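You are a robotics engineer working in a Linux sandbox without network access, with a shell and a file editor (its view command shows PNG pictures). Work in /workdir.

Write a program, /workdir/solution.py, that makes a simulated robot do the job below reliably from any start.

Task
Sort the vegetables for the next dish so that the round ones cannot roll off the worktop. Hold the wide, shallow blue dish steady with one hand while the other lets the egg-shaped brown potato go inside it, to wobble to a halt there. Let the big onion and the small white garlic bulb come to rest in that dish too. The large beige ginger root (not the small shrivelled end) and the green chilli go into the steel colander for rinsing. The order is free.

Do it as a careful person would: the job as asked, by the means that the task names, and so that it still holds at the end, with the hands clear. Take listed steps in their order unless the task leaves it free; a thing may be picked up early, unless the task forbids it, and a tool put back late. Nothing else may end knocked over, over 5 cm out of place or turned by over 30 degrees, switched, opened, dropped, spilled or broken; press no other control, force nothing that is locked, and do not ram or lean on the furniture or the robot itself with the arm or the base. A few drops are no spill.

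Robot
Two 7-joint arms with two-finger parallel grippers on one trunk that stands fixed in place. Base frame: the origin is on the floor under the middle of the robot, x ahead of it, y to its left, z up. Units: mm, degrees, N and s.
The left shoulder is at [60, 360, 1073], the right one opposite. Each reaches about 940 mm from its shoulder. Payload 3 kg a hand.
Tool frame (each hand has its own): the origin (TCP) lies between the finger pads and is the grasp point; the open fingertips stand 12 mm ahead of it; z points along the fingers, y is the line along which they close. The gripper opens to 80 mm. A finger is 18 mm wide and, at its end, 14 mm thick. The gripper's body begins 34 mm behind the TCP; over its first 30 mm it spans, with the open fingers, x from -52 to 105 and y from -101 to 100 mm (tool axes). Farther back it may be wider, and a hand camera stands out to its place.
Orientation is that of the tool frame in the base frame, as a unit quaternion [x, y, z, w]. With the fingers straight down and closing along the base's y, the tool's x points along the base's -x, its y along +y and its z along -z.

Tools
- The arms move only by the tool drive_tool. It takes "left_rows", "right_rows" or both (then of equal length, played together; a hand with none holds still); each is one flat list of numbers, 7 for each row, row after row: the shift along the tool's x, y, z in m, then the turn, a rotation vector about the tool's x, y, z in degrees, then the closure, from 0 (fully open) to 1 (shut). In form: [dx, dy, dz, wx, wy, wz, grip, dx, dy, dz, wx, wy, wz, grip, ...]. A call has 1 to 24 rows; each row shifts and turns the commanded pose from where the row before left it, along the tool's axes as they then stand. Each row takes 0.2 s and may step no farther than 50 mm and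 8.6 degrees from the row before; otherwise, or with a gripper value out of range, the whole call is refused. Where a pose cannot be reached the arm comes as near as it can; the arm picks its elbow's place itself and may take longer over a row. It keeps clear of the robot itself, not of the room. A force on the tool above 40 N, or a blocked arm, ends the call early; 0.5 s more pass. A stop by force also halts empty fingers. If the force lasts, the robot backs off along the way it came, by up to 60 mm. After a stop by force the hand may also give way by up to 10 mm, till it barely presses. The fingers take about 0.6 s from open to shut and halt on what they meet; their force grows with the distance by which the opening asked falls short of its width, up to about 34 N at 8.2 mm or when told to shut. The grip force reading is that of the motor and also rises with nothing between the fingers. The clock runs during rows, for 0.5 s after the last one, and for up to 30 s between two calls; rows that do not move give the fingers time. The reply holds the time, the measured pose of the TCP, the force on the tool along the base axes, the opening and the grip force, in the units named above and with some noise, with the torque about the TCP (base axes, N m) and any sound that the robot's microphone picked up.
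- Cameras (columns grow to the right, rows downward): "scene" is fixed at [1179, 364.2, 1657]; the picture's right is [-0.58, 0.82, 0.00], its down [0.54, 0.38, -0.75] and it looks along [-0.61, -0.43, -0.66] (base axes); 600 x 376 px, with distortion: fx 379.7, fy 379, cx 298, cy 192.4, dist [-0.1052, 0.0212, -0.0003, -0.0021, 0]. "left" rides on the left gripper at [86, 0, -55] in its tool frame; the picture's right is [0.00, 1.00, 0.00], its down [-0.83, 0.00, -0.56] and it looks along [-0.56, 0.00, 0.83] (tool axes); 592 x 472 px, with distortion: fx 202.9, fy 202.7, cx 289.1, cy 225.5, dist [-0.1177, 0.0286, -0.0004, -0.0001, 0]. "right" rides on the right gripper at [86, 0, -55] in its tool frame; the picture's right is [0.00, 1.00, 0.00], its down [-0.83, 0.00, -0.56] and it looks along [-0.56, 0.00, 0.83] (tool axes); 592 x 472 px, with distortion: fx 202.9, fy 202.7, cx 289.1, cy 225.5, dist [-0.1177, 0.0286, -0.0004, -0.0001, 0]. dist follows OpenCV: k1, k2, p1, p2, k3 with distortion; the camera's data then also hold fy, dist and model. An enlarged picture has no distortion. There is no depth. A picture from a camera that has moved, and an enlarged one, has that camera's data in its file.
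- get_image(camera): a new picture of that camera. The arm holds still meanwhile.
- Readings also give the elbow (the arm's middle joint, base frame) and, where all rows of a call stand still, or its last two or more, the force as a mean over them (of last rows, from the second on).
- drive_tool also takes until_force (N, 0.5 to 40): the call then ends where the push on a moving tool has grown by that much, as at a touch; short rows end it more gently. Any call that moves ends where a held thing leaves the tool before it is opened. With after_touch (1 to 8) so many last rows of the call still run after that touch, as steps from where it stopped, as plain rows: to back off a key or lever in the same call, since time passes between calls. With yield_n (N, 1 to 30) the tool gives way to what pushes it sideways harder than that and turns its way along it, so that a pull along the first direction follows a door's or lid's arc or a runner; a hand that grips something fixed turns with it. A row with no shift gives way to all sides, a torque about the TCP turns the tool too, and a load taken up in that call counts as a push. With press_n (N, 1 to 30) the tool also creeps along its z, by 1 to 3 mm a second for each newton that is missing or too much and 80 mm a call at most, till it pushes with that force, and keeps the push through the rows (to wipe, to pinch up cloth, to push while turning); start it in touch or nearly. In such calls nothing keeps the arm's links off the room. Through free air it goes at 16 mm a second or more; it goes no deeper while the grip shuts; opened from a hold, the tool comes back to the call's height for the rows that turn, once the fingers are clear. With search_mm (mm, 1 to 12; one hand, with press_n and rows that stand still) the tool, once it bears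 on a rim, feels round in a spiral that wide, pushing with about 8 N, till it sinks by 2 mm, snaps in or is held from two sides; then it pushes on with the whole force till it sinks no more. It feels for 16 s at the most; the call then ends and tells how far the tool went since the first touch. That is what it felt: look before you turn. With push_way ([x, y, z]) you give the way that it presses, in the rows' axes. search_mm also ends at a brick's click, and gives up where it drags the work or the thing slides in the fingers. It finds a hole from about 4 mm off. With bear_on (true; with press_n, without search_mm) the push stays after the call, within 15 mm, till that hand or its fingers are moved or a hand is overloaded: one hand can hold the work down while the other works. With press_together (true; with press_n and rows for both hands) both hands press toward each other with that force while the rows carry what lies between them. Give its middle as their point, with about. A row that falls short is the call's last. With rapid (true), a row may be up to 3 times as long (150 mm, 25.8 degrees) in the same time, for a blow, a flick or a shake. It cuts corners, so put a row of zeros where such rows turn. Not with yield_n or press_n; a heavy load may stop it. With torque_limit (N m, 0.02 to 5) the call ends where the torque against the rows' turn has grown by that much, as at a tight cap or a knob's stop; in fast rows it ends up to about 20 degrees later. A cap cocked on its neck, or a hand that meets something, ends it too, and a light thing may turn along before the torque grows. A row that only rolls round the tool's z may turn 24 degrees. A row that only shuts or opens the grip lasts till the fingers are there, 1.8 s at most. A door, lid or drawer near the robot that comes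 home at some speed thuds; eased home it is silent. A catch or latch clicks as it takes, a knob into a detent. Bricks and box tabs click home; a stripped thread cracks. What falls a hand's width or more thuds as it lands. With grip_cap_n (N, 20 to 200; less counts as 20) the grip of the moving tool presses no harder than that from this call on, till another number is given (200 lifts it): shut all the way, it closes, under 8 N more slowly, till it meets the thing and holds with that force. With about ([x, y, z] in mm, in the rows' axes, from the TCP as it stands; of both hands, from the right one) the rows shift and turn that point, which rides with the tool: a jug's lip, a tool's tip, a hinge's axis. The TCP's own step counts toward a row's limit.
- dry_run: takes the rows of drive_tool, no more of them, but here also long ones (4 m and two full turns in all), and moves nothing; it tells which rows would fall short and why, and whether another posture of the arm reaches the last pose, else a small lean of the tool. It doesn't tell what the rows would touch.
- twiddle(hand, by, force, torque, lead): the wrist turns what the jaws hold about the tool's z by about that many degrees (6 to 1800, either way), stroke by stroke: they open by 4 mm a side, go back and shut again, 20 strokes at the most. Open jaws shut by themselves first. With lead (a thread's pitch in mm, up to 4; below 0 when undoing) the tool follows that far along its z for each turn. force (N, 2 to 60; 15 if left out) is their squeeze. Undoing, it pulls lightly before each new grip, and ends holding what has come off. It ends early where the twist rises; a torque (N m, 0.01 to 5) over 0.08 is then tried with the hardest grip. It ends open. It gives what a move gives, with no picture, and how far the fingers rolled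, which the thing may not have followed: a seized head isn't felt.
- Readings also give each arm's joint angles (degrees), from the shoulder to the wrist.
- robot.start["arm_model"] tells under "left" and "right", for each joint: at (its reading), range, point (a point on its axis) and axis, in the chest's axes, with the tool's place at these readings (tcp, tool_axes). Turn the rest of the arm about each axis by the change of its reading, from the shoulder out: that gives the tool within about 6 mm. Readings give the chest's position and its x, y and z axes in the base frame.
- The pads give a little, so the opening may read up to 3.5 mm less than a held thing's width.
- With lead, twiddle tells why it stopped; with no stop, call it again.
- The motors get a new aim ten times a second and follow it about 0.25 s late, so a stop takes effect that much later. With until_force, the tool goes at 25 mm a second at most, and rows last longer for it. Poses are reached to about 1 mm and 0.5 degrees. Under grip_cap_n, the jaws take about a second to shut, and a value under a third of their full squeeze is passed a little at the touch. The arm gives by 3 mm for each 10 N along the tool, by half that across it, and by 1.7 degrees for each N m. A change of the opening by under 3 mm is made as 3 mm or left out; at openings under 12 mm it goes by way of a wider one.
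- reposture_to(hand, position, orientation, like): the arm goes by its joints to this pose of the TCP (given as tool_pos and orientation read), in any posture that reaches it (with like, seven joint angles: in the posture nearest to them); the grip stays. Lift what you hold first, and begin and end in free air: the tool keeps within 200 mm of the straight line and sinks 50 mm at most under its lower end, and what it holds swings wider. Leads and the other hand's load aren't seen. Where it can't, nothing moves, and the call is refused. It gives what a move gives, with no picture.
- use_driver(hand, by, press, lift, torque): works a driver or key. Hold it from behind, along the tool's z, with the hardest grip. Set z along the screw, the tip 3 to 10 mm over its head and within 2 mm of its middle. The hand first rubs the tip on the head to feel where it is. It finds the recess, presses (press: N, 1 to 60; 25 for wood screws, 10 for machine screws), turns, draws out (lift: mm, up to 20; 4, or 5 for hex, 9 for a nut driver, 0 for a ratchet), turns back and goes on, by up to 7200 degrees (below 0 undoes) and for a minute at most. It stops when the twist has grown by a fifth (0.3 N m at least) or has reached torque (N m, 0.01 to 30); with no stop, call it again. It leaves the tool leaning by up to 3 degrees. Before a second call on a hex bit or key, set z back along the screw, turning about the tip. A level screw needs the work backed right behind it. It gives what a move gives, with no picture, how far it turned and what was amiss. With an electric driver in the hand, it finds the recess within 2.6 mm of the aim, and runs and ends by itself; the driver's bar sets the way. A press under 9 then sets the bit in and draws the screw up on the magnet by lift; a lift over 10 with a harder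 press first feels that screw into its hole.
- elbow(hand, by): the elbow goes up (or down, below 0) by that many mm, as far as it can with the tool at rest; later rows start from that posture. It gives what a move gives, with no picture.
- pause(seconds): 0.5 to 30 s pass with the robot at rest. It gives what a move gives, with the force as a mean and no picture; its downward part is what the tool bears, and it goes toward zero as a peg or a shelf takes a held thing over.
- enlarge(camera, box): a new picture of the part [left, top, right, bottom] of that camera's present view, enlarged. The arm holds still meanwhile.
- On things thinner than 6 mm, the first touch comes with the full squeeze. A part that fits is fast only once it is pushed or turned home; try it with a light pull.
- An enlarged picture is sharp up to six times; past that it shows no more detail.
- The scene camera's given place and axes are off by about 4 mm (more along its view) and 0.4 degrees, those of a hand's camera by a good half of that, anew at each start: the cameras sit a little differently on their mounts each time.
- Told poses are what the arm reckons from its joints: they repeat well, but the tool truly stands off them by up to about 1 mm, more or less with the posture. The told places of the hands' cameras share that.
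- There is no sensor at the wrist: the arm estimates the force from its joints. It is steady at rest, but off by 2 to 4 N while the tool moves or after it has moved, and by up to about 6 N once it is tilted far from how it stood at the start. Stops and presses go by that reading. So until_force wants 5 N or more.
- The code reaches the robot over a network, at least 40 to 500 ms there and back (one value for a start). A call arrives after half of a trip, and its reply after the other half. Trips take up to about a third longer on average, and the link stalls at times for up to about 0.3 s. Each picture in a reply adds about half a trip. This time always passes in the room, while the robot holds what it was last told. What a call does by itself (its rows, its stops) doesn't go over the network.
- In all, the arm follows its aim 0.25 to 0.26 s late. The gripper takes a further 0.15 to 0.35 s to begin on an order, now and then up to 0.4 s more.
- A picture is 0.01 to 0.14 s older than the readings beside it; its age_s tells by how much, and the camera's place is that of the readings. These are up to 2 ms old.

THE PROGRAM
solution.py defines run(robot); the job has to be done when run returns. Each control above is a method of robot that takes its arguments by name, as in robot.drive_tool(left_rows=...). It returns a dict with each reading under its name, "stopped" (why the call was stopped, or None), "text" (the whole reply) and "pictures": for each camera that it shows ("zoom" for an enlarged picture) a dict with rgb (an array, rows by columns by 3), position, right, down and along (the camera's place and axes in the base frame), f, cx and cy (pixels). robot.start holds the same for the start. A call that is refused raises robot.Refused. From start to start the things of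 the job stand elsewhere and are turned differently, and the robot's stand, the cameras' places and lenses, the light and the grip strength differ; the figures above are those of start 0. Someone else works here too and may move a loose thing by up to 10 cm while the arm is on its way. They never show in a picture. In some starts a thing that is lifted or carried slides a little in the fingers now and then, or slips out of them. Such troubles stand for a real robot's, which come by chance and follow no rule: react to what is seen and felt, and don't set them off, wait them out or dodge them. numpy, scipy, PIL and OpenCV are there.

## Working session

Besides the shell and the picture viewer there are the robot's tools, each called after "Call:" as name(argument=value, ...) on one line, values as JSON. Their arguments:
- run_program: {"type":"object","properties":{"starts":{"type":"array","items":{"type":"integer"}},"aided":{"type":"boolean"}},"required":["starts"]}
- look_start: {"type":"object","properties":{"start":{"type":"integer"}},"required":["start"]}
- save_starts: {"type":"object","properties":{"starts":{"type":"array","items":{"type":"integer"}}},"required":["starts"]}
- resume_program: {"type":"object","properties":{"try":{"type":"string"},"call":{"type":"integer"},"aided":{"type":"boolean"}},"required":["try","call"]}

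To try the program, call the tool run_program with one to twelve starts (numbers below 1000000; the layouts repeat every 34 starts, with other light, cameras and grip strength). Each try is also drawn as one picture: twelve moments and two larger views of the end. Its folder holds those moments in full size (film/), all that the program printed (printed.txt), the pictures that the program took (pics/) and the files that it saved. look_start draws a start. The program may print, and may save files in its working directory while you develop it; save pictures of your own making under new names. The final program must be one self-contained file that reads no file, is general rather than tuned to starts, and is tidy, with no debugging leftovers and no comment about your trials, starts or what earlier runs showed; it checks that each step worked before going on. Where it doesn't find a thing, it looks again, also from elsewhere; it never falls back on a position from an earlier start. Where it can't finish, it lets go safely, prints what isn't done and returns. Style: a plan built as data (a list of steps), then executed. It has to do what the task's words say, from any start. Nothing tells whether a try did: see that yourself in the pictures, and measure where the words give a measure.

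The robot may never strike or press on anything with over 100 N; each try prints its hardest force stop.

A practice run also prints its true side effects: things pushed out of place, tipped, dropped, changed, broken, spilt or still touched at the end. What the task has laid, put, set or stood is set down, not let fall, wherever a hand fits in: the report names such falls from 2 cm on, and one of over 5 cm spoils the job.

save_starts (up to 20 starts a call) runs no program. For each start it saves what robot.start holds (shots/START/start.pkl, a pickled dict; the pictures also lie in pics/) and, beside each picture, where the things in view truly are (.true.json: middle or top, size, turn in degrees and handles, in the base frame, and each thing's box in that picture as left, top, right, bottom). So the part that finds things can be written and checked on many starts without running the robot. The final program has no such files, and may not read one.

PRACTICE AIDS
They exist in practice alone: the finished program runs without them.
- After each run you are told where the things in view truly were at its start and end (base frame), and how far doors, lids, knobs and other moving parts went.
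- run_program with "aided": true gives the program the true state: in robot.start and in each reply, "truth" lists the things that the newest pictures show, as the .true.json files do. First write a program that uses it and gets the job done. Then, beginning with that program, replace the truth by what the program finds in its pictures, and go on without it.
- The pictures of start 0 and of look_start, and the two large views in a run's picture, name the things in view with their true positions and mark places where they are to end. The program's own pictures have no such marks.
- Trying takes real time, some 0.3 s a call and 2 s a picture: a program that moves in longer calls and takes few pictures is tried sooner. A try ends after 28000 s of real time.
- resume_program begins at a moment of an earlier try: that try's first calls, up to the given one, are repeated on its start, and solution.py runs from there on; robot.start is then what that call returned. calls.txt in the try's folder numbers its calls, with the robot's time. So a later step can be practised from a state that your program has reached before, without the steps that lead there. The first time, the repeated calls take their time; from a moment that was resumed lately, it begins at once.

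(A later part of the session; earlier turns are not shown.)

View /workdir/view/o.png

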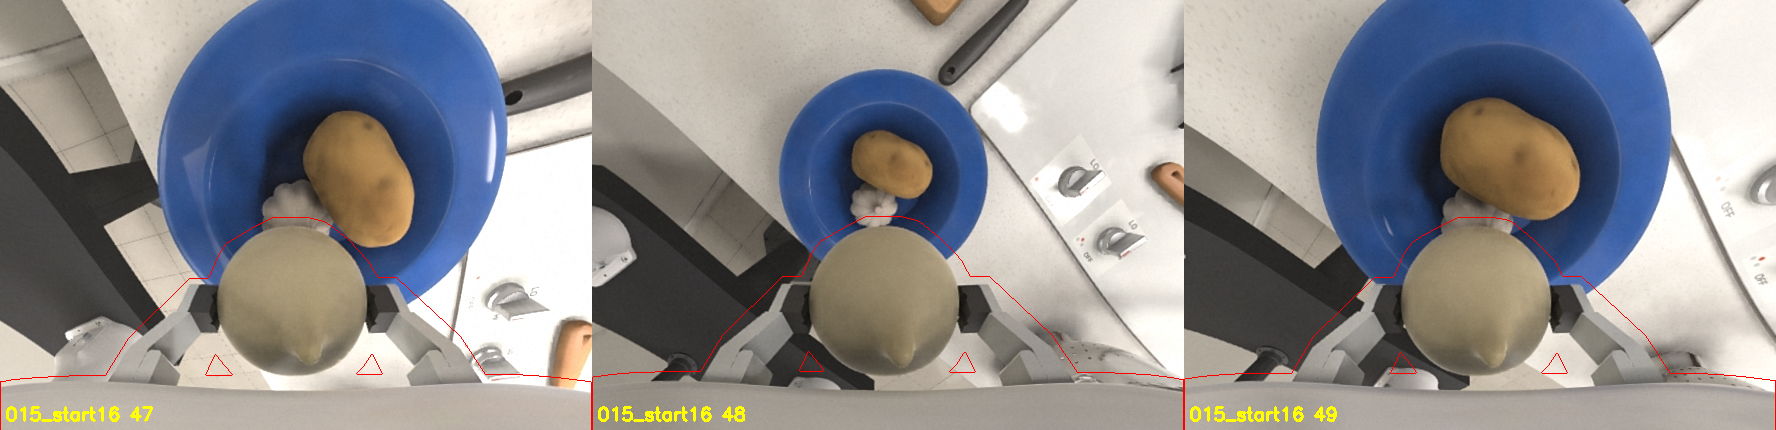

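```bash
cd /workdir && ls && cat dev/build.sh && cat dev/p1_data.py && cat dev/hooks.py
```

```text
dev
dev_v1
dev_v2
pics
runs
shots
solution.py
start0
view
#!/bin/sh
cd /workdir
{ cat dev/p1_data.py; echo; cat dev/p2_vision.py dev/p3_plan.py dev/p4_job.py; [ "$1" = dbg ] && cat dev/hooks.py; } > solution.py
python3 -c "import ast;ast.parse(open('solution.py').read())" && wc -l solution.py
"""Sort the vegetables: the round ones into the blue dish, ginger and chilli into the colander.

The hand cameras find everything. What they see is drawn into a height map, over which the
hand's poses are chosen. Units are mm, degrees and N. A pose is (x, y, z, yaw, pitch, roll) of
the TCP in the base frame; with all angles zero the fingers point down and close along y.
"""
from contextlib import suppress
from dataclasses import dataclass, field

import cv2
import numpy as np
from scipy import ndimage
from scipy.signal import fftconvolve
from scipy.spatial.transform import Rotation


# ---------------------------------------------------------------------------------- the plan

@dataclass(frozen=True)
class Step:
    vegetable: str
    vessel: str
    seat: tuple = None          # its place from the vessel's middle; the lowest free one if None
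    steadied: bool = False      # the other hand holds the vessel meanwhile


# The garlic goes to one side of the dish's floor and stops the potato from taking all of it.
PLAN = [
    Step("chilli", "colander"),
    Step("ginger", "colander"),
    Step("garlic", "dish", seat=(-30, -6)),
    Step("potato", "dish", steadied=True),
    Step("onion", "dish"),
]


# ------------------------------------------------------------------ what the things are like

WORKTOP = 900.0
WORK_DEPTH = (450.0, 930.0)     # the range of x in which things are looked for
WORK_WIDTH = (-900.0, 660.0)    # and the range of y
LOW_CLUTTER = 932.0             # hob, knobs, board and scale all end below this height


@dataclass(frozen=True)
class Kind:
    """A vegetable. Its colours are log ratios, taken against the worktop's."""
    shape: str                  # "ball", "egg" or "flat"
    warm: tuple                 # range of red over blue
    green: tuple                # range of green over red and blue
    core: tuple                 # range of the radius of the largest circle in its outline
    length: tuple               # range of its outline's length
    waist: float                # height of its widest section
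    top: float                  # height of its highest point
    grip: float                 # height of the TCP that takes it
    squeeze: float


KINDS = {
    "potato": Kind("egg", (0.33, 1.0), (0.04, 0.2), (26.5, 42), (62, 112), 26, 53, 29, 30),
    "onion": Kind("ball", (0.11, 0.36), (0.025, 0.12), (27, 46), (62, 100), 32, 78, 38, 30),
    "garlic": Kind("ball", (0.03, 0.16), (-0.03, 0.028), (27, 27), (54, 54), 15, 51, 21, 25),
    "ginger": Kind("flat", (0.30, 1.0), (0.04, 0.2), (10, 26.5), (55, 112), 13, 28, 20, 30),
    "chilli": Kind("flat", (-0.15, 0.45), (0.17, 1.5), (5, 14), (75, 140), 10, 22, 17, 20),
}

# The vessels' inner faces as (radius, height), from the middle to the rim.
PROFILES = {
    "dish": np.array([(0, 905), (47, 905), (80, 940), (115, 945)], float),
    "colander": np.array([(0, 915), (55, 915), (71, 926), (82, 939), (92, 954), (99, 969),
                          (104.5, 984), (108.5, 998), (111, 1012), (112, 1025), (120, 1025)], float),
}
HANDLE_REACH, HANDLE_HALF_WIDTH = 151.0, 36.0
SPREAD = {"dish": 66, "colander": 0}        # how far from the middle a vegetable may be let go
WELL = {"dish": 78, "colander": 100}        # how far from the middle it may end

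# A hand has no room at a vegetable this near the colander's middle, till that is drawn so far aside.
COLANDER_SHELTER, COLANDER_SHIFT = 188.0, 42.0


@dataclass(frozen=True)
class RimHold:
    """How a vessel is pinched by its rim."""
    radius: float
    height: float
    lean: float                 # of the hand, outward
    opening: float
    widths: tuple               # range of what the fingers then close on
    squeeze: float = 20.0


RIM_HOLDS = {"dish": RimHold(96, 943, 30, 66, (10, 40)), "colander": RimHold(115, 1020, 5, 44, (3, 25))}


# -------------------------------------------------------------------- what the robot is like

SIDES = {"left": 1, "right": -1}
OTHER = {"left": "right", "right": "left"}
FULL_OPENING = 80.0
RELEASE_GAP = 13.0              # by how much the fingers open to let a thing go
LOOK_HEIGHT = 1065.0            # of the TCP, with the fingers clear over the colander
HOVER = 66.0                    # how far over a grip the hand takes its last look
SIGHT = 150.0                   # how far ahead of the TCP a vessel is best seen
SHOULDER = np.array([60.0, 360.0, 1073.0])
UPPER_ARM, FOREARM, WRIST_OFFSET, HAND_LENGTH = 326.6, 392.8, 88.0, 207.0

# Where each hand waits (the first pose), and from where it looks over the worktop.
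LOOKOUTS = {
    "left": np.array([(690, 250, 1170, 0, 8, 0), (690, 60, 1130, 0, 0, 0),
                      (720, 370, 1110, 0, 0, 0), (620, 220, 1220, 0, 8, 0)], float),
    "right": np.array([(690, -350, 1180, 0, 8, 0), (690, -170, 1130, 0, 0, 0),
                       (680, -600, 1180, 0, 5, 0), (620, -300, 1230, 0, 8, 0)], float),
}

# The top and outer edges of a fully open finger pad, along the hand camera's own axes.
PAD_OUTLINE = np.array([(36.5, 25.8, 91.4), (46.6, 26.1, 91.4), (53.1, 38.0, 91.4), (47.4, 48.6, 91.4)])


def block(xs, ys, zs, spacing=5.0, far_xs=None):
    """Points on the faces of a block whose extent in x may taper to far_xs."""
    counts = [int(np.ceil(abs(b - a) / spacing)) + 1 for a, b in (far_xs or xs, ys, zs)]
    unit = np.stack(np.meshgrid(*[np.linspace(0, 1, n) for n in counts]), -1).reshape(-1, 3)
    u, v, w = unit[((unit == 0) | (unit == 1)).any(1)].T
    low, high = np.outer(xs, 1 - w) + np.outer(far_xs or xs, w)
    return np.column_stack([low + u * (high - low), np.interp(v, (0, 1), ys), np.interp(w, (0, 1), zs)])


# The hand in its tool frame: the finger on the side of +y when shut, and all that is rigid.
FINGER = np.vstack([block((-9, 9), (0, 14), (12, -8), 4.5), block((-10, 10), (4, 20), (-8, -20)),
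                    block((-11, 11), (6, 26), (-20, -34))])
BODY_PARTS = [
    block((-17, 17), (-101, 101), (-34, -64), 6, far_xs=(-26, 26)),      # palm
    block((-26, 26), (-102, 102), (-64, -100), 9, far_xs=(-32, 32)),
    block((-52, -30), (-18, 18), (-37, -80), 7),                         # box on its back
    block((78, 100), (-12, 12), (-47, -60), 6, far_xs=(76, 106)),        # camera
    block((30, 106), (-12, 12), (-60, -100), 9),
    block((-36, 36), (-92, 92), (-105, -160), 14),                       # wrist
    block((-48, 48), (-48, 48), (-105, -290), 16),
]
BODY = np.vstack(BODY_PARTS)


class Setback(Exception):
    """A step didn't work, and may be tried again."""


def rotation(angles):
    """The tool's axes, as columns, for one or many (yaw, pitch, roll)."""
    turns = np.asarray(angles, float) * (1, 1, -1)
    return Rotation.from_euler("ZYX", turns, degrees=True).as_matrix() @ np.diag([-1.0, 1.0, -1.0])


def to_base(pose, points):
    return points @ rotation(pose[3:]).T + pose[:3]


def to_tool(pose, points):
    return (points - pose[:3]) @ rotation(pose[3:])


def at_height(poses, height):
    poses = poses.copy()
    poses[..., 2] = height
    return poses


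def fingers(opening):
    finger = FINGER + (0, opening / 2, 0)
    return [finger, finger * (1, -1, 1)]


def hand_points(opening):
    return np.vstack([*fingers(opening), BODY])


def heading(degrees):
    """Level unit vectors in the given directions."""
    angle = np.radians(degrees)
    return np.stack([np.cos(angle), np.sin(angle), np.zeros_like(angle)], -1)


def unit(vectors):
    return vectors / np.linalg.norm(vectors, axis=-1, keepdims=True)


def wrapped(degrees):
    return (degrees + 180) % 360 - 180


def level_gap(a, b):
    """The distance between points, seen from above."""
    return np.hypot(a[..., 0] - b[..., 0], a[..., 1] - b[..., 1])


def lattice(*axes):
    return np.stack(np.meshgrid(*axes, indexing="ij"), -1).astype(float)




# ---- development hooks
import pickle as _pk, time as _time
np.set_printoptions(precision=1, suppress=True, linewidth=220)
_TN={'potato':'potato','onion':'onion','garlic':'garlic bulb','ginger':'ginger root','chilli':'chilli','dish':'serving dish','colander':'colander'}
import builtins as _b
def print(*a):
    with open('log.txt','a') as f: _b.print(*a,file=f)
    if str(a[0]).startswith(('Setback','Not done','All the','END')): _b.print(*a)
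class _Spy:
    def __init__(s,r): s.r=r; s.start=r.start; s.Refused=r.Refused; s.truth={}; s.foot={}; s.n=0; s.calls=0; s.elbow=-1e9; s.last={n:np.array(t['centre']) for n,m in _TN.items() for t in r.start.get('truth',[]) if t['name']==m}
    def drive_tool(s,**k):
        r=s.r.drive_tool(**k); s.calls+=1; h='left' if 'left_rows' in k else 'right'
        s.elbow=max(s.elbow,r['left_elbow'][1])
        o={a:b for a,b in k.items() if 'rows' not in a}
        print(f"  #{s.calls} t{r['t']} {h[0]} n{len(k[h+'_rows'])//7} {o or ''} -> {_JOB[0].hands[h].pose_of(r)} w{r[h+'_width']} g{r[h+'_grip_force']} F{r[h+'_ft_force']} j{[round(v) for v in r[h+'_joint angles']]} el{round(r[h+'_elbow'][1])}", ('STOP '+r['stopped'][:150]) if r['stopped'] else '', *[l for l in r['text'].split('\n') if 'sound' in l.lower() or 'heard' in l.lower()])
        return r
    def get_image(s,**k):
        if s.n>150: raise RuntimeError('dev: too many pictures')
        r=s.r.get_image(**k); s.calls+=1; s.truth={t['name']:t for t in r.get('truth',[])}
        for n,m in _TN.items():
            if m in s.truth:
                c=np.array(s.truth[m]['centre'])
                if n in s.last and np.linalg.norm(c-s.last[n])>4: print('   truth moved',n,s.last[n],c,'tilt',s.truth[m]['tilt'])
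                s.last[n]=c; s.foot[n]=s.truth[m]['foot_top_z'][0]
        return r
    def __getattr__(s,n):
        def f(**k): s.calls+=1; return getattr(s.r,n)(**k)
        return f
def _pose_of(self,r):
    old=self.readings; self.readings=r; p=self.pose; self.readings=old; return p
Hand.pose_of=_pose_of
_JOB=[]; _T0=_time.time()
_init=Job.__init__
def _jinit(self,robot): _JOB.append(self); _init(self,robot)
Job.__init__=_jinit
_vinit=View.__init__
def _view(self,picture,error,parts):
    spy=_JOB[0].robot; spy.n+=1
    _pk.dump((picture,error,parts,spy.truth,{k:(v.centre,v.handles) for k,v in _JOB[0].scene.vessels.items()}),open(f'v{spy.n:02d}.pkl','wb')); _vinit(self,picture,error,parts)
View.__init__=_view
_look=Job.look
def _jlook(self,hand):
    shown=_look(self,hand); out=[]
    for n in sorted(shown):
        t=self.scene.vessels.get(n) or self.scene.vegetables.get(n)
        if t is None: continue
        tr=self.robot.truth.get(_TN[n])
        out.append(f"{n}{'@'+t.vessel[:3] if getattr(t,'vessel',None) else ''}"+(f"~{(t.centre-tr['centre'])[:2]}" if tr else f"{t.centre[:2].round()}"))
    print(f'LOOK v{self.robot.n:02d} {hand.side}',*out); return shown
Job.look=_jlook
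def _wrap(n):
    f=globals()[n]
    def g(*a):
        t=_time.time(); c=f(*a); print(f'{n} {a[2].side} {[getattr(x,"vegetable",x) for x in a[3:]]} {c.pose} open {c.opening:.0f} cost {c.cost:.1f} w {c.width} {'BY_END' if c.by_end else ''} ({_time.time()-t:.1f}s)'); return c
    globals()[n]=g
for _n in ('choose_grasp','choose_release','choose_rim_hold'): _wrap(_n)
_hm=Job.has_moved
def _jhm(self,hand,name,**k):
    n0=self.robot.n; r=_hm(self,hand,name,**k); print('has_moved',name,k,r,'views',n0+1,self.robot.n); return r
Job.has_moved=_jhm
_fv=find_vessel
def find_vessel(v,n):
    r=_fv(v,n); tr=_JOB[0].robot.truth.get(_TN[n])
    if r and tr and level_gap(r.centre,np.array(tr['centre']))>5: print('   OFF',n,_JOB[0].robot.n,(r.centre-tr['centre'])[:2],'slant',round(v.slant(r.centre),2))
    return r
_perform=Job.perform
def _jperform(self,step): print('==',step); _perform(self,step)
Job.perform=_jperform
_run=run
def run(robot):
    spy=_Spy(robot); _run(spy); s=_JOB[0].scene; print('END',*[f"{n} r{level_gap(spy.last[n],spy.last['dish']):.0f} z{spy.last[n][2]:.0f}" for n in ('potato','garlic','onion') if n in spy.last and 'dish' in spy.last]); print('wall',s.wall,'board',s.board,'max elbow',spy.elbow,'calls',spy.calls,'pics',spy.n,'real',round(_time.time()-_T0))
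_fc=find_colander
def find_colander(v):
    r=_fc(v); j=_JOB[0]
    if v.origin[2]>1500:
        tr=j.robot.truth.get('colander'); e=j.overview_error
        print(f'  SCENE v{j.robot.n:02d}', None if r is None else ((r.centre+(0 if e is None else e)-j.scene.vessels['colander'].centre)[:2], 'raw' if e is None else ''))
    return r
_cw=choose_way_out
def choose_way_out(*a):
    r=_cw(*a); r.any() and print('END? no: way out',a[2],r); return r
```

```bash
cd /workdir && cat dev/p2_vision.py
```

```text
# ------------------------------------------------------------------------------------ seeing

LIGHT, WARM, GREEN = range(3)
CHANNELS = np.array([(1 / 3, 1 / 3, 1 / 3), (1, 0, -1), (-0.5, 1, -0.5)], np.float32)


@dataclass
class Vessel:
    centre: np.ndarray          # the middle of its rim
    handles: float = None       # the direction of its handles, if it has any


@dataclass
class Vegetable:
    centre: np.ndarray          # the middle of its widest section
    spots: np.ndarray           # that section, as (x, y) from the centre
    bulge: np.ndarray           # its thickness at each spot, from 0 at the edge to 1
    vessel: str = None          # the vessel that it lies in

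    def surface(self, rise):
        """Its upper face, or its lower one if rise is negative."""
        return self.centre + np.column_stack([self.spots, rise * self.bulge])


def to_pixels(picture, seen):
    """Column and row of points that are given along the camera's own axes."""
    x, y = (seen[..., i] / np.maximum(seen[..., 2], 1.0) for i in (0, 1))
    k1, k2, p1, p2, k3 = picture["dist"]
    r2 = x * x + y * y
    gain = 1 + r2 * (k1 + r2 * (k2 + r2 * k3))
    column = picture["f"] * (x * gain + 2 * p1 * x * y + p2 * (r2 + 2 * x * x)) + picture["cx"]
    row = picture["fy"] * (y * gain + 2 * p2 * x * y + p1 * (r2 + 2 * y * y)) + picture["cy"]
    return np.clip(np.stack([column, row], -1) - 0.5, -1e4, 1e4)


def read_off(image, pixels):
    """The image's values at these pixels; NaN outside it."""
    places = pixels[..., ::-1].reshape(-1, 2).T
    return ndimage.map_coordinates(image, places, order=1, cval=np.nan).reshape(pixels.shape[:-1])


def climb(score, start, spans):
    """The best point near start, searched in ever finer lattices, and its score."""
    for span in spans:
        points = start + lattice(*[np.linspace(-s, s, 9 if s else 1) for s in span]).reshape(-1, 3)
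        scores = score(points)
        start = points[scores.argmax()]
    return start, scores.max()


def mount_error(picture):
    """How far a hand camera sits off its told place, from where it sees the open pads."""
    shade = np.sqrt(cv2.GaussianBlur(picture["rgb"].mean(-1), (0, 0), 0.8))
    sides = np.diff(PAD_OUTLINE, axis=0)
    edge = PAD_OUTLINE[:-1] + np.linspace(0.2, 0.8, 8)[:, None, None] * sides
    outward = 0.7 * unit(np.cross(sides, (0, 0, 1)))
    outside, inside = (np.vstack([p.reshape(-1, 3), p.reshape(-1, 3) * (-1, 1, 1)])
                       for p in (edge + outward, edge - outward))

    def contrast(errors):
        light, dark = (read_off(shade, to_pixels(picture, p - errors[:, None])) for p in (outside, inside))
        return np.tanh((light - dark) / 4).mean(1)

    errors = lattice(np.arange(-6, 6.1, 0.8), np.arange(-6, 6.1, 0.8), np.arange(-9, 9.1, 1.8)).reshape(-1, 3)
    error, match = climb(contrast, errors[contrast(errors).argmax()], [(0.8, 0.8, 1.6)])
    return error if match > 0.35 else np.zeros(3)


class View:
    """A picture, from which colours are read at points of the room."""

    def __init__(self, picture, error, hand_parts):
        self.picture = picture
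        self.axes = np.array([picture["right"], picture["down"], picture["along"]])
        self.origin = picture["position"] + error @ self.axes
        rgb = cv2.GaussianBlur(picture["rgb"].astype(np.float32), (0, 0), 1.0)
        colours = np.log(rgb + 8) @ CHANNELS.T
        hidden = np.zeros(rgb.shape[:2], np.uint8)
        for part in hand_parts:
            ahead = part[(part - self.origin) @ self.axes[2] > 20]
            if len(ahead):
                cv2.fillConvexPoly(hidden, cv2.convexHull(self.pixels(ahead).round().astype(np.int32)), 1)
        colours[cv2.dilate(hidden, np.ones((7, 7), np.uint8)) > 0] = np.nan
        self.colours = colours - self.worktop_colour(colours, rgb.max(-1))

    def worktop_colour(self, colours, brightest):
        pixels = self.pixels(self.plane(WORKTOP, 6.0, front=WORK_DEPTH[0] + 100))
        found = np.stack([read_off(colours[..., c], pixels) for c in range(3)], -1)
        plain = (abs(found[..., WARM]) < 0.3) & (abs(found[..., GREEN]) < 0.08)
        unclipped = plain & (read_off(brightest, pixels) < 250)
        found = found[unclipped if unclipped.sum() > 50 else plain]
        if len(found) == 0:
            return np.array([5.3, 0.07, 0.01], np.float32)
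        return np.median(found[found[:, LIGHT] >= np.percentile(found[:, LIGHT], 40)], 0)

    def pixels(self, points):
        return to_pixels(self.picture, (points - self.origin) @ self.axes.T)

    def colour(self, points, channel):
        return read_off(self.colours[..., channel], self.pixels(points))

    def plane(self, height, spacing, front=WORK_DEPTH[0]):
        """A level lattice over the part of the worktop that lies under the camera."""
        reach = max(2.2 * (self.origin[2] - height) - 100, 250)
        ends = np.clip(self.origin[1] + np.array([-reach, reach]), *WORK_WIDTH).round()
        return lattice(np.arange(front, WORK_DEPTH[1], spacing), np.arange(*ends, spacing), [height])[:, :, 0]

    def slid_to(self, points, height):
        """The points moved along their lines of sight to another height."""
        rays = points - self.origin
        return self.origin + rays * ((height - self.origin[2]) / rays[..., 2:])

    def slant(self, points):
        return level_gap(points, self.origin) / (self.origin[2] - points[..., 2])

    def ring_steps(self, centres, spokes, radius, gap, channel):
        """By how much a colour rises outward across rings, at each spoke."""
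        inner, outer = (self.colour(centres[:, None] + spokes * r, channel) for r in (radius - gap, radius + gap))
        return outer - inner


def ring_mean(values, least):
    """The mean round each ring, lowered where less than the share least of it is in view."""
    seen = np.isfinite(values).sum(-1)
    return np.nansum(values, -1) / np.maximum(seen, least * values.shape[-1])


def find_dish(view):
    spokes = heading(np.arange(0, 360, 5))

    def rim(centres, gap=1.5, every=1):
        return ring_mean(np.tanh(view.ring_steps(centres, spokes[::every], 114.0, gap, WARM)), 0.5)

    centres = view.plane(944.0, 8.0).reshape(-1, 3)
    centre, _ = climb(lambda c: rim(c, 4), centres[rim(centres, 8, 3).argmax()], [(10, 10, 0)])
    centre, _ = climb(rim, centre, [(4, 4, 0), (1, 1, 0)])
    return Vessel(centre) if rim(centre[None], 4)[0] > 0.45 else None


def find_colander(view):
    """Steel mirrors what is near it, so the colander is found by the edges that run round its rim."""
    points = view.plane(1022.0, 2.0)
    ahead, aside = np.gradient(view.colour(points, LIGHT))
    edges = np.nan_to_num(ahead + 1j * aside) ** 2
    edges *= coloured(view, points, (-0.15, 0.3), (-0.1, 0.1)) / (abs(edges) + 0.02 ** 2)
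    offsets = lattice(*[np.arange(-122, 123, 2)] * 2) @ (1, 1j)
    ring = (abs(abs(offsets) - 115) <= 6) * np.exp(-2j * np.angle(offsets))
    in_view = np.maximum(fftconvolve(np.isfinite(ahead + aside), abs(ring), "same"), 0.55 * abs(ring).sum())
    matches = fftconvolve(edges, ring, "same").real / in_view
    spokes = heading(np.arange(0, 360, 3))

    def rim(centres):
        inner = np.tanh(view.ring_steps(centres, spokes, 112.0, 1.5, LIGHT) / 0.2)
        outer = np.tanh(view.ring_steps(centres, spokes, 119.5, 1.0, LIGHT) / 0.2)
        return ring_mean(inner + abs(outer), 0.45)

    centre, sharpness = climb(rim, points.reshape(-1, 3)[matches.argmax()], [(5, 5, 0), (1, 1, 0)])
    if matches.max() < 0.5 or sharpness < 0.45:
        return None
    return Vessel(centre, find_handles(view, centre))


def find_handles(view, centre):
    """The direction in which thin wires stand out from the rim; None if there are none in view."""
    ways = np.arange(0, 360, 2.0)
    out, aside = heading(ways)[:, None], heading(ways + 90)[:, None]
    along = np.linspace(0, 1, 8)[:, None]
    wires = [(146 * out + (40 * along - 20) * aside, out)]
    wires += [((122 + 16 * along) * out + side * (32 - 2 * along) * aside, aside) for side in (-1, 1)]
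    ridges = []
    for wire, across in wires:
        cuts = np.stack([view.colour(centre + wire + shift * across, LIGHT) for shift in (-5, -2, 0, 2, 5)])
        ridges.append(np.tanh((np.minimum(cuts[0], cuts[-1]) - cuts[1:-1].min(0)) / 0.1))
    both = np.hstack(ridges).reshape(2, len(ways) // 2, -1)
    scores = ring_mean(np.hstack(both), 0.5)
    return ways[scores.argmax()] if scores.max() > 0.3 else None


def find_vessel(view, name):
    """The vessel, if it is seen steeply enough for its place to be trusted; else None."""
    vessel = find_dish(view) if name == "dish" else find_colander(view)
    return vessel if vessel and view.slant(vessel.centre) < 1.5 else None


def coloured(view, points, warm, green):
    warmth, greenness = view.colour(points, WARM), view.colour(points, GREEN)
    return (warm[0] < warmth) & (warmth < warm[1]) & (green[0] < greenness) & (greenness < green[1])


def depth_in(mask):
    return cv2.distanceTransform(mask.astype(np.uint8), cv2.DIST_L2, cv2.DIST_MASK_PRECISE)


def patches(mask, neck):
    """The parts of a mask that hang together by more than a neck of that radius."""
    cores, _ = ndimage.label(depth_in(mask) > neck)
    pad = int(2 * neck) + 4
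    for label, box in enumerate(ndimage.find_objects(cores), 1):
        window = tuple(slice(max(s.start - pad, 0), s.stop + pad) for s in box)
        yield window, mask[window] & (depth_in(cores[window] != label) <= 1.4 * neck + 2)


def section_of(view, kind, points, mask):
    """The widest section of a vegetable, whose flanks widen its outline in a slanted view."""
    slant = np.arccos(-unit(points - view.origin)[..., 2:])
    flank = np.tan(slant / 2) * (0, 0, kind.waist)
    section = mask.copy()
    for shifted in (points + flank, points - flank):
        cells = view.slid_to(shifted, points[0, 0, 2]) - points[0, 0]
        section &= read_off(mask.astype(float), cells[..., 1::-1]) > 0.5
    return section


def vegetable_with(points, section):
    centre = points[section].mean(0)
    depth = depth_in(np.pad(section, 1))[1:-1, 1:-1][section]
    return Vegetable(centre, (points[section] - centre)[:, :2], np.sqrt(1 - (1 - depth / depth.max()) ** 2))


def vegetable_at(centre, surface, vessel_name):
    """The vegetable that has these points on its surface."""
    points = centre + lattice(*[np.arange(-80, 81)] * 2, [0])[:, :, 0]
    section = np.zeros(points.shape[:2], np.uint8)
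    cv2.fillConvexPoly(section, cv2.convexHull((surface - points[0, 0])[:, 1::-1].round().astype(np.int32)), 1)
    seen = vegetable_with(points, section > 0)
    seen.vessel = vessel_name
    return seen


def find_by_outline(view, kind):
    """All whole patches of this vegetable's colour and shape, the largest first."""
    points = view.plane(WORKTOP + kind.waist, 1.0)
    mask = coloured(view, points, kind.warm, kind.green)
    if kind.warm[0] > 0.25:
        mask &= ~wooden(view, points)
    mask = ndimage.binary_fill_holes(ndimage.binary_closing(mask, iterations=2))
    in_view = depth_in(np.pad(np.isfinite(view.colour(points, LIGHT)), 1))[1:-1, 1:-1] > 4
    found = []
    for window, patch in patches(mask, 0.55 * kind.core[0]):
        section = section_of(view, kind, points[window], patch)
        core = depth_in(np.pad(section, 1)).max()
        if kind.core[0] <= core <= kind.core[1] and in_view[window][patch].all():
            seen = vegetable_with(points[window], section)
            length = np.ptp(seen.spots @ heading(np.arange(0, 180, 10))[:, :2].T, axis=0).max()
            plump = patch.sum() / cv2.contourArea(cv2.convexHull(np.argwhere(patch)))
            if kind.length[0] <= length <= kind.length[1] and (plump > 0.92 or kind.shape == "flat"):
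                found.append(seen)
    return sorted(found, key=lambda seen: -len(seen.spots))


def broad_parts(mask, radius):
    """What is left of a mask without its parts that are thinner than twice the radius."""
    return mask & (depth_in(depth_in(mask) <= radius) <= 1.4 * radius + 2)


def wooden(view, points):
    """Where the picture shows the board, whose wood is redder than potato and ginger."""
    warmth, greenness = (ndimage.uniform_filter(np.nan_to_num(view.colour(points, c)), 7) for c in (WARM, GREEN))
    spacing = points[1, 0, 0] - points[0, 0, 0]
    return broad_parts((warmth > 0.3) & (greenness < 0.11 * warmth), 11 / spacing)


def find_garlic(view, kind):
    """White on white, the garlic is found as a ball that is a little warmer than its ground."""
    radius, turns = kind.core[0], heading(np.arange(0, 360, 10))

    def spokes(centres):
        sight = unit(centres - view.origin)
        first = unit(np.cross(sight, (1, 0, 0)))
        return turns[:, :1] * first[:, None] + turns[:, 1:2] * np.cross(sight, first)[:, None]

    def outline(centres, gap):
        rays = spokes(centres)
        inside = np.hstack([centres[:, None] + share * radius * rays[:, ::2] for share in (0.3, 0.65)])
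        edge = ring_mean(np.tanh(-view.ring_steps(centres, rays, radius, gap, WARM) / 0.06), 1.0)
        return edge * coloured(view, inside, kind.warm, kind.green).mean(1)

    def lone_bulb(centres):
        around = centres[:, None] + 1.6 * radius * spokes(centres)
        return outline(centres, 6) * (1 - coloured(view, around, (0.04, kind.warm[1]), kind.green).mean(1))

    centres = view.plane(WORKTOP + kind.waist, 4.0).reshape(-1, 3)
    centres = centres[coloured(view, centres, kind.warm, kind.green)]
    if len(centres) == 0:
        return []
    centre, match = climb(lone_bulb, centres[lone_bulb(centres).argmax()], [(4, 4, 0)])
    centre, _ = climb(lambda c: outline(c, 2.5), centre, [(4, 4, 0), (1, 1, 0)])
    points = centre + lattice(*[np.arange(-radius, radius + 1)] * 2, [0])[:, :, 0]
    return [vegetable_with(points, level_gap(points, centre) <= radius)] if match > 0.4 else []


def find_vegetables(view, name, vessels):
    """All that look like this vegetable, at the height at which they rest."""
    kind = KINDS[name]
    found = (find_garlic if name == "garlic" else find_by_outline)(view, kind)
    for seen in found:
        for vessel_name, vessel in vessels.items():
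            profile = PROFILES[vessel_name]
            at_rim = view.slid_to(seen.centre, max(profile[-1, 1], seen.centre[2]))
            if level_gap(at_rim, vessel.centre) < profile[-1, 0] - 8:
                seen.vessel = vessel_name
                for _ in range(3):
                    underside = seen.surface(-kind.waist)
                    sunk = np.interp(level_gap(underside, vessel.centre), *profile.T) - underside[:, 2]
                    seen.centre = view.slid_to(seen.centre, seen.centre[2] + 0.7 * sunk.max())
    mirage = "colander" if name == "garlic" else ""     # gleams on the steel look like garlic
    return [seen for seen in found if view.slant(seen.centre) < 1.35 and seen.vessel != mirage]


def peeps_out(view, kind, centre, floor):
    """Whether a patch of a vegetable's colour shows in a vessel, where others may hide its outline."""
    points = centre * (1, 1, 0) + lattice(*[np.arange(-90, 91)] * 2, [floor + kind.top / 2])[:, :, 0]
    patch = coloured(view, points, kind.warm, kind.green) & (level_gap(points, centre) < 90)
    return depth_in(patch).max() > 0.3 * kind.core[0]


def find_board(view):
    """The x of the board's front edge, behind which the worktop is cluttered; or None."""
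    points = view.plane(WORKTOP + 22, 2.0)
    wood = points[wooden(view, points) & wooden(view, points - (0, 0, 22))]
    return np.percentile(wood[:, 0], 1) if len(wood) > 1000 else None


def find_chayotes(view):
    """Points on top of the big green fruit that aren't part of the job."""
    points = view.plane(WORKTOP + 55, 2.0)
    low, high = (coloured(view, points + (0, 0, rise), (0.35, 1.0), (0.22, 1.0)) for rise in (-12, 12))
    return points[broad_parts(low & high, 7) & (view.slant(points) < 1)] + (0, 0, 31)


def find_wall(view):
    """The y of the dark seam along which the worktop meets the side wall, or None."""
    ys = view.origin[1] + np.arange(120, 480, 2.0)
    light = view.colour(lattice(np.arange(620, 800, 6.0), ys, [WORKTOP])[:, :, 0], LIGHT)
    seam = np.nan_to_num(np.minimum(light[:, :-16], light[:, 16:]) - light[:, 8:-8])
    depth = np.percentile(seam, 30, axis=0)
    return ys[8 + depth.argmax()] if depth.max() > 0.02 else None
```

```bash
cd /workdir && cat dev/p3_plan.py
```

```text
# ---------------------------------------------------------------------------- choosing poses

@dataclass
class Scene:
    """What has been seen so far."""
    vessels: dict = field(default_factory=dict)
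    vegetables: dict = field(default_factory=dict)
    chayotes: list = field(default_factory=list)
    board: float = None
    wall: float = None

    def thing(self, name):
        return self.vessels.get(name) or self.vegetables.get(name)

    def set_vessel(self, name, vessel):
        """Takes in a new sighting of a vessel; what lies in it has moved along."""
        known = self.vessels.get(name, vessel)
        if vessel.handles is None:
            vessel.handles = known.handles
        for seen in self.vegetables.values():
            if seen.vessel == name:
                seen.centre = seen.centre + vessel.centre - known.centre
        self.vessels[name] = vessel


@dataclass
class Choice:
    pose: np.ndarray
    opening: float
    cost: float = 0.0
    width: float = None         # of what the fingers are to close on
    by_end: bool = False        # good for drawing the thing out, but not for carrying it


def disc(radius):
    return cv2.getStructuringElement(cv2.MORPH_ELLIPSE, (2 * radius + 1,) * 2)


def vessel_surface(name, vessel):
    """Points on a vessel's inner face and on its handles, all round if these weren't seen."""
    points = lattice(*[np.arange(-HANDLE_REACH, HANDLE_REACH + 1)] * 2, [0]).reshape(-1, 3)
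    radii = np.linalg.norm(points, axis=1)
    solid = radii <= PROFILES[name][-1, 0]
    if name == "colander":
        aside = 0 if vessel.handles is None else abs(points @ heading(vessel.handles + 90))
        solid |= (radii <= HANDLE_REACH) & (aside <= HANDLE_HALF_WIDTH)
    return np.column_stack([points[:, :2] + vessel.centre[:2].round(), np.interp(radii, *PROFILES[name].T)])[solid]


class Relief:
    """A height map of what stands on the worktop, also grown by a range of safety margins."""
    CORNER, SIZE = np.array([300, -950]), (850, 1750)
    MARGINS = (0, 2, 4, 7, 11, 16)

    def __init__(self, scene, other_hand=None, without=None):
        heights = np.zeros(self.SIZE, np.float32)
        for name, vessel in scene.vessels.items():
            if name != without:
                self.draw(heights, vessel_surface(name, vessel), 0)
        for name, seen in scene.vegetables.items():
            if name != without:
                self.draw(heights, seen.surface(KINDS[name].top - KINDS[name].waist), 1)
        if scene.chayotes:
            self.draw(heights, np.vstack(scene.chayotes), 2)
        if other_hand is not None:
            self.draw(heights, other_hand, 6)
        if scene.board is not None:
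            back = heights[int(scene.board) - self.CORNER[0]:]
            np.maximum(back, LOW_CLUTTER, out=back)
        if scene.wall is not None:
            heights[:, int(scene.wall) - self.CORNER[1] - 10:] = 1500
        self.grown = {0: heights}
        for last, margin in zip(self.MARGINS, self.MARGINS[1:]):
            self.grown[margin] = cv2.dilate(self.grown[last], disc(margin - last)) + (margin - last) / 2

    def cells(self, points):
        cells = np.clip(np.rint(points[..., :2] - self.CORNER).astype(int), 0, np.subtract(self.SIZE, 1))
        return cells[..., 0], cells[..., 1]

    def draw(self, heights, points, growth):
        layer = np.zeros_like(heights)
        np.maximum.at(layer, self.cells(points), points[:, 2])
        np.maximum(heights, cv2.dilate(layer, disc(growth)), out=heights)

    def overlap(self, points, margin):
        """How far a set of points has to rise to keep this margin; negative if it may sink."""
        return (self.grown[margin][self.cells(points)] - points[..., 2]).max(-1)

    def share_covered(self, points, margin):
        return (self.grown[margin][self.cells(points)] > points[..., 2]).mean(-1)

    def crowding(self, points):
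        """A cost that grows as the points come closer to things."""
        cells = self.cells(points)
        depths = np.array([(self.grown[margin][cells] - points[:, 2]).max() for margin in self.MARGINS])
        return np.clip(depths / 3, 0, 1) @ (40, 20, 10, 6, 4, 2)


def strain(side, poses):
    """A cost that grows toward the limits of the arm's reach and of its wrist, infinite past them."""
    along = rotation(poses[:, 3:])[..., 2]
    flange = poses[:, :3] - HAND_LENGTH * along - SHOULDER * (1, SIDES[side], 1)
    outward = unit(flange * (1, 1, 0))
    lean = (along * outward).sum(1)
    wrist = flange - WRIST_OFFSET * unit(outward - lean[:, None] * along)
    span = np.linalg.norm(wrist, axis=1)
    fold = np.arccos(np.clip((span ** 2 + FOREARM ** 2 - UPPER_ARM ** 2) / (2 * span * FOREARM), -1, 1))
    bend = 78 + np.degrees(np.arcsin(wrist[:, 2] / span) - fold - np.arcsin(lean))
    twist = SIDES[side] * (poses[:, 3] - np.degrees(np.arctan2(outward[:, 1], outward[:, 0])))
    excess = np.stack([(span - 665) / 40, (390 - span) / 50, (30 - bend) / 20, (abs(twist + 45) - 115) / 35])
    return np.where((excess < 1).all(0), 12 * (np.maximum(excess, 0) ** 2).sum(0), np.inf)


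def effort(hand, poses):
    """What it costs a hand to turn to these poses and to come down on them."""
    worst = np.maximum(strain(hand.side, poses), strain(hand.side, at_height(poses, LOOK_HEIGHT)))
    turn = abs(poses[:, 3:] - hand.pose[3:]).sum(1)
    return worst + 0.01 * turn + 0.04 * np.maximum(turn - level_gap(poses, hand.pose) / 2, 0)


def stances(hand, pitches, rolls):
    """The (yaw, pitch, roll) that a hand can choose from."""
    return lattice(SIDES[hand.side] * np.arange(-165, 91, 15), pitches, rolls).reshape(-1, 3)


def cheapest(costs, surcharge):
    """The index and sum where cost plus surcharge, which is slow to work out, is least."""
    best, least = None, np.inf
    for index in np.argsort(costs):
        if costs[index] >= least:
            break
        total = costs[index] + surcharge(index)
        if total < least:
            best, least = index, total
    if best is None:
        raise Setback("no pose is free and within reach")
    return best, least


def pinches(seen, kind, yaw):
    """Ways to close across a vegetable at this yaw: (middle, width, opening, cost)."""
    if kind.shape == "ball":
        width = 2 * np.sqrt(len(seen.spots) / np.pi) + 2
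        yield seen.centre, width, min(width + 22, FULL_OPENING), 0.0
        return
    forward, sideways = heading(yaw), heading(yaw + 90)
    along, across = seen.spots @ forward[:2], seen.spots @ sideways[:2]
    for shift in range(-48, 49, 4):
        slices = [across[abs(along - shift - part) <= 3] for part in (-6, 0, 6)]
        if min(map(len, slices)) == 0:
            continue
        lows, highs = np.array([(cut.min(), cut.max()) for cut in slices]).T
        middle, width = (highs.max() + lows.min()) / 2, highs.max() - lows.min() + 1
        room = 2 * abs(across[abs(along - shift) <= 14] - middle).max()
        low_slope, high_slope = (lows[2] - lows[0]) / 12, (highs[2] - highs[0]) / 12
        cost = 10 * abs(high_slope - low_slope) + 12 * abs(high_slope + low_slope)
        cost += 0.4 * np.hypot(shift, middle) + 0.1 * width + max(room - 68, 0)
        if room < FULL_OPENING - 3 and abs(high_slope - low_slope) < 1.2:
            yield seen.centre + shift * forward + middle * sideways, width, min(room + 20, FULL_OPENING), cost


def choose_grasp(scene, relief, hand, name):
    kind, seen = KINDS[name], scene.vegetables[name]
    tilts = lattice(np.arange(-30, 31, 10), (-12, 0, 12)).reshape(-1, 2)
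    options = np.array([(*middle, yaw, *tilt, width, opening, cost)
                        for yaw in SIDES[hand.side] * np.arange(-170.0, 101.0, 5.0)
                        for middle, width, opening, cost in pinches(seen, kind, yaw)
                        for tilt in tilts]).reshape(-1, 9)
    if len(options) == 0:
        raise Setback(f"the {name} doesn't fit between the fingers")
    poses, (widths, openings, costs) = options[:, :6], options[:, 6:].T
    axes, by_end = rotation(poses[:, 3:]), level_gap(poses, seen.centre) > 16
    # The palm must stay over the vegetable's top, and the fingertips over what it lies on.
    back = np.maximum(kind.grip - kind.waist, (kind.top - kind.waist) * -axes[:, 2, 2] - 32)
    poses[:, :3] -= back[:, None] * axes[..., 2]
    tips = 9 * abs(axes[:, 2, 0]) + (openings / 2 + 14) * abs(axes[:, 2, 1]) - 12 * axes[:, 2, 2]
    raised = np.maximum(WORKTOP + 4 + tips - poses[:, 2], 0)
    poses[:, 2] += raised
    pitch, roll = poses[:, 4], poses[:, 5]
    costs += effort(hand, poses) + 1.5 * (back + raised) + 0.4 * abs(roll) + 25 * by_end
    costs += 0.08 * abs(pitch - 10) if kind.shape == "ball" else 0.25 * abs(pitch)

    def surcharge(index):
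        points = to_base(poses[index], hand_points(openings[index]))
        if relief.overlap(points, 0) > 4 or points[-len(BODY):, 2].min() < LOW_CLUTTER:
            return np.inf
        return relief.crowding(points)

    best, cost = cheapest(costs, surcharge)
    return Choice(poses[best], openings[best], cost, widths[best], by_end[best] and not seen.vessel)


def choose_way_out(scene, relief, name, grasp):
    """The level shift, if one is needed, that draws a vegetable from under a rim and gives a hand room."""
    seen = scene.vegetables[name]
    if seen.vessel:
        return np.zeros(3)
    shifts = (np.arange(0, 121, 8)[:, None, None] * heading(np.arange(0, 360, 15))).reshape(-1, 3)
    foremost = min(thing.centre[0] for thing in (seen, *scene.vessels.values()))
    shifts = shifts[seen.centre[0] + shifts[:, 0] > foremost - 1]
    body, around = seen.surface(0)[::7], heading(np.arange(0, 360, 10))
    covered = Relief(Scene(scene.vessels)).share_covered(body + shifts[:, None], 7)
    room = seen.centre + np.vstack([65 * around, 110 * around + (0, 0, 45)])
    cramped = relief.share_covered(room + shifts[:, None], 0) if grasp.by_end else 0
    moving = np.vstack([to_base(grasp.pose, hand_points(grasp.opening)), body[relief.overlap(body[:, None], 2) < 0]])

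    def surcharge(index):
        return np.inf if relief.overlap(moving + np.linspace(0, shifts[index], 13)[:, None], 0).max() > 4 else 0

    costs = 200 * covered + 20 * (covered > 0) + 70 * cramped + 0.08 * np.linalg.norm(shifts, axis=1)
    best, _ = cheapest(costs, surcharge)
    return shifts[best]


def choose_release(scene, relief, hand, step):
    """The pose in a vessel from which the vegetable in the hand settles low, with little way to go."""
    spread, load = SPREAD[step.vessel], hand.load
    spots = lattice(*[np.arange(-spread, spread + 1, 6)] * 2, [0]).reshape(-1, 3)
    spots = spots[np.linalg.norm(spots, axis=1) <= spread]
    astray = 2 * level_gap(spots, np.array(step.seat)) if step.seat else 0
    spots += scene.vessels[step.vessel].centre * (1, 1, 0)
    poses, costs = [], []
    for angles in stances(hand, np.arange(-30, 31, 10), (-12, 0, 12)):
        carried = load.points @ rotation(angles).T
        middle = carried.mean(0)
        places = spots - middle * (1, 1, 0)
        rests = relief.overlap(places[:, None] + carried[carried[:, 2] <= middle[2]], 0) + 2
        poses.append(np.column_stack([places[:, :2], rests, np.tile(angles, (len(spots), 1))]))
        tilt = 0.05 * abs(angles[1] - load.taken_at[4]) + 0.15 * abs(angles[2])
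        costs.append(rests + middle[2] + astray + tilt)
    poses = np.vstack(poses)
    opening = min(hand.width + RELEASE_GAP, FULL_OPENING)
    points = hand_points(opening)

    def surcharge(index):
        placed = to_base(poses[index], points)
        rise = max(relief.overlap(placed, 2), 0)
        return 1.5 * rise + 0.25 * relief.crowding(placed + (0, 0, rise))

    best, _ = cheapest(np.hstack(costs) + effort(hand, poses), surcharge)
    pose = poses[best]
    pose[2] += max(relief.overlap(to_base(pose, points), 2), 0)
    return Choice(pose, opening)


def choose_viewpoint(scene, relief, hand, name):
    """A free pose from which the hand's camera looks steeply into a vessel."""
    angles = stances(hand, np.arange(-10, 31, 10), (-12, 0, 12))
    poses = np.hstack([scene.vessels[name].centre - SIGHT * rotation(angles)[..., 2], angles])
    costs = effort(hand, poses) + 0.15 * abs(angles[:, 1] - 20) + 0.15 * abs(angles[:, 2])
    points = hand.points()
    best, _ = cheapest(costs, lambda index: np.inf if relief.overlap(to_base(poses[index], points), 11) > 0 else 0)
    return poses[best]


def choose_rim_hold(scene, relief, hand, name):
    """Where to pinch a vessel: on the hand's own side, off its handles, nearly straight across."""
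    hold, vessel, side = RIM_HOLDS[name], scene.vessels[name], SIDES[hand.side]
    swings = np.arange(-25.0, 81.0, 5.0)
    if vessel.handles is not None:
        swings = swings[abs(heading(side * (90 + swings)) @ heading(vessel.handles)) < 0.8]
    places = vessel.centre + hold.radius * heading(side * (90 + swings))
    poses = np.array([(x, y, hold.height, side * swing, 0, side * hold.lean)
                      for (x, y, _), swing in zip(places, swings)])
    points = hand_points(hold.opening)

    def surcharge(index):
        placed = to_base(poses[index], points)
        return np.inf if relief.overlap(placed, 2) > 0 else relief.crowding(placed)

    best, _ = cheapest(effort(hand, poses) + 0.08 * abs(swings - 10), surcharge)
    return Choice(poses[best], hold.opening)


def route(relief, hand, goal, turning):
    """Poses from over the hand's place to over the goal, as low as what stands between allows.

    The hand turns between the two shares of its way that turning names.
    """
    change = goal - hand.pose
    length = max(np.linalg.norm(change[:2]), 2 * abs(change[3:]).max() / np.ptp(turning))
    gone = np.linspace(0, 1, int(length / 8) + 2)
    turned = np.interp(gone, turning, (0, 1))
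    poses = hand.pose + np.hstack([np.outer(gone, change[:3]), np.outer(turned, change[3:])])
    # The hand's lean changes evenly in the room, however far the hand turns about the upright.
    yaws = np.exp(1j * np.radians(poses[:, 3]))
    leans = np.interp(turned, (0, 1), ((poses[:, 4] + 1j * poses[:, 5]) * yaws)[[0, -1]]) / yaws
    poses[:, 4], poses[:, 5] = leans.real, leans.imag
    if length > 12:
        points = hand.points()
        needed = np.array([pose[2] + relief.overlap(to_base(pose, points), 16) + 8 for pose in poses])
        poses[:, 2] = np.maximum(poses[:, 2], (needed - length * abs(gone - gone[:, None])).max(1))
    return poses
```

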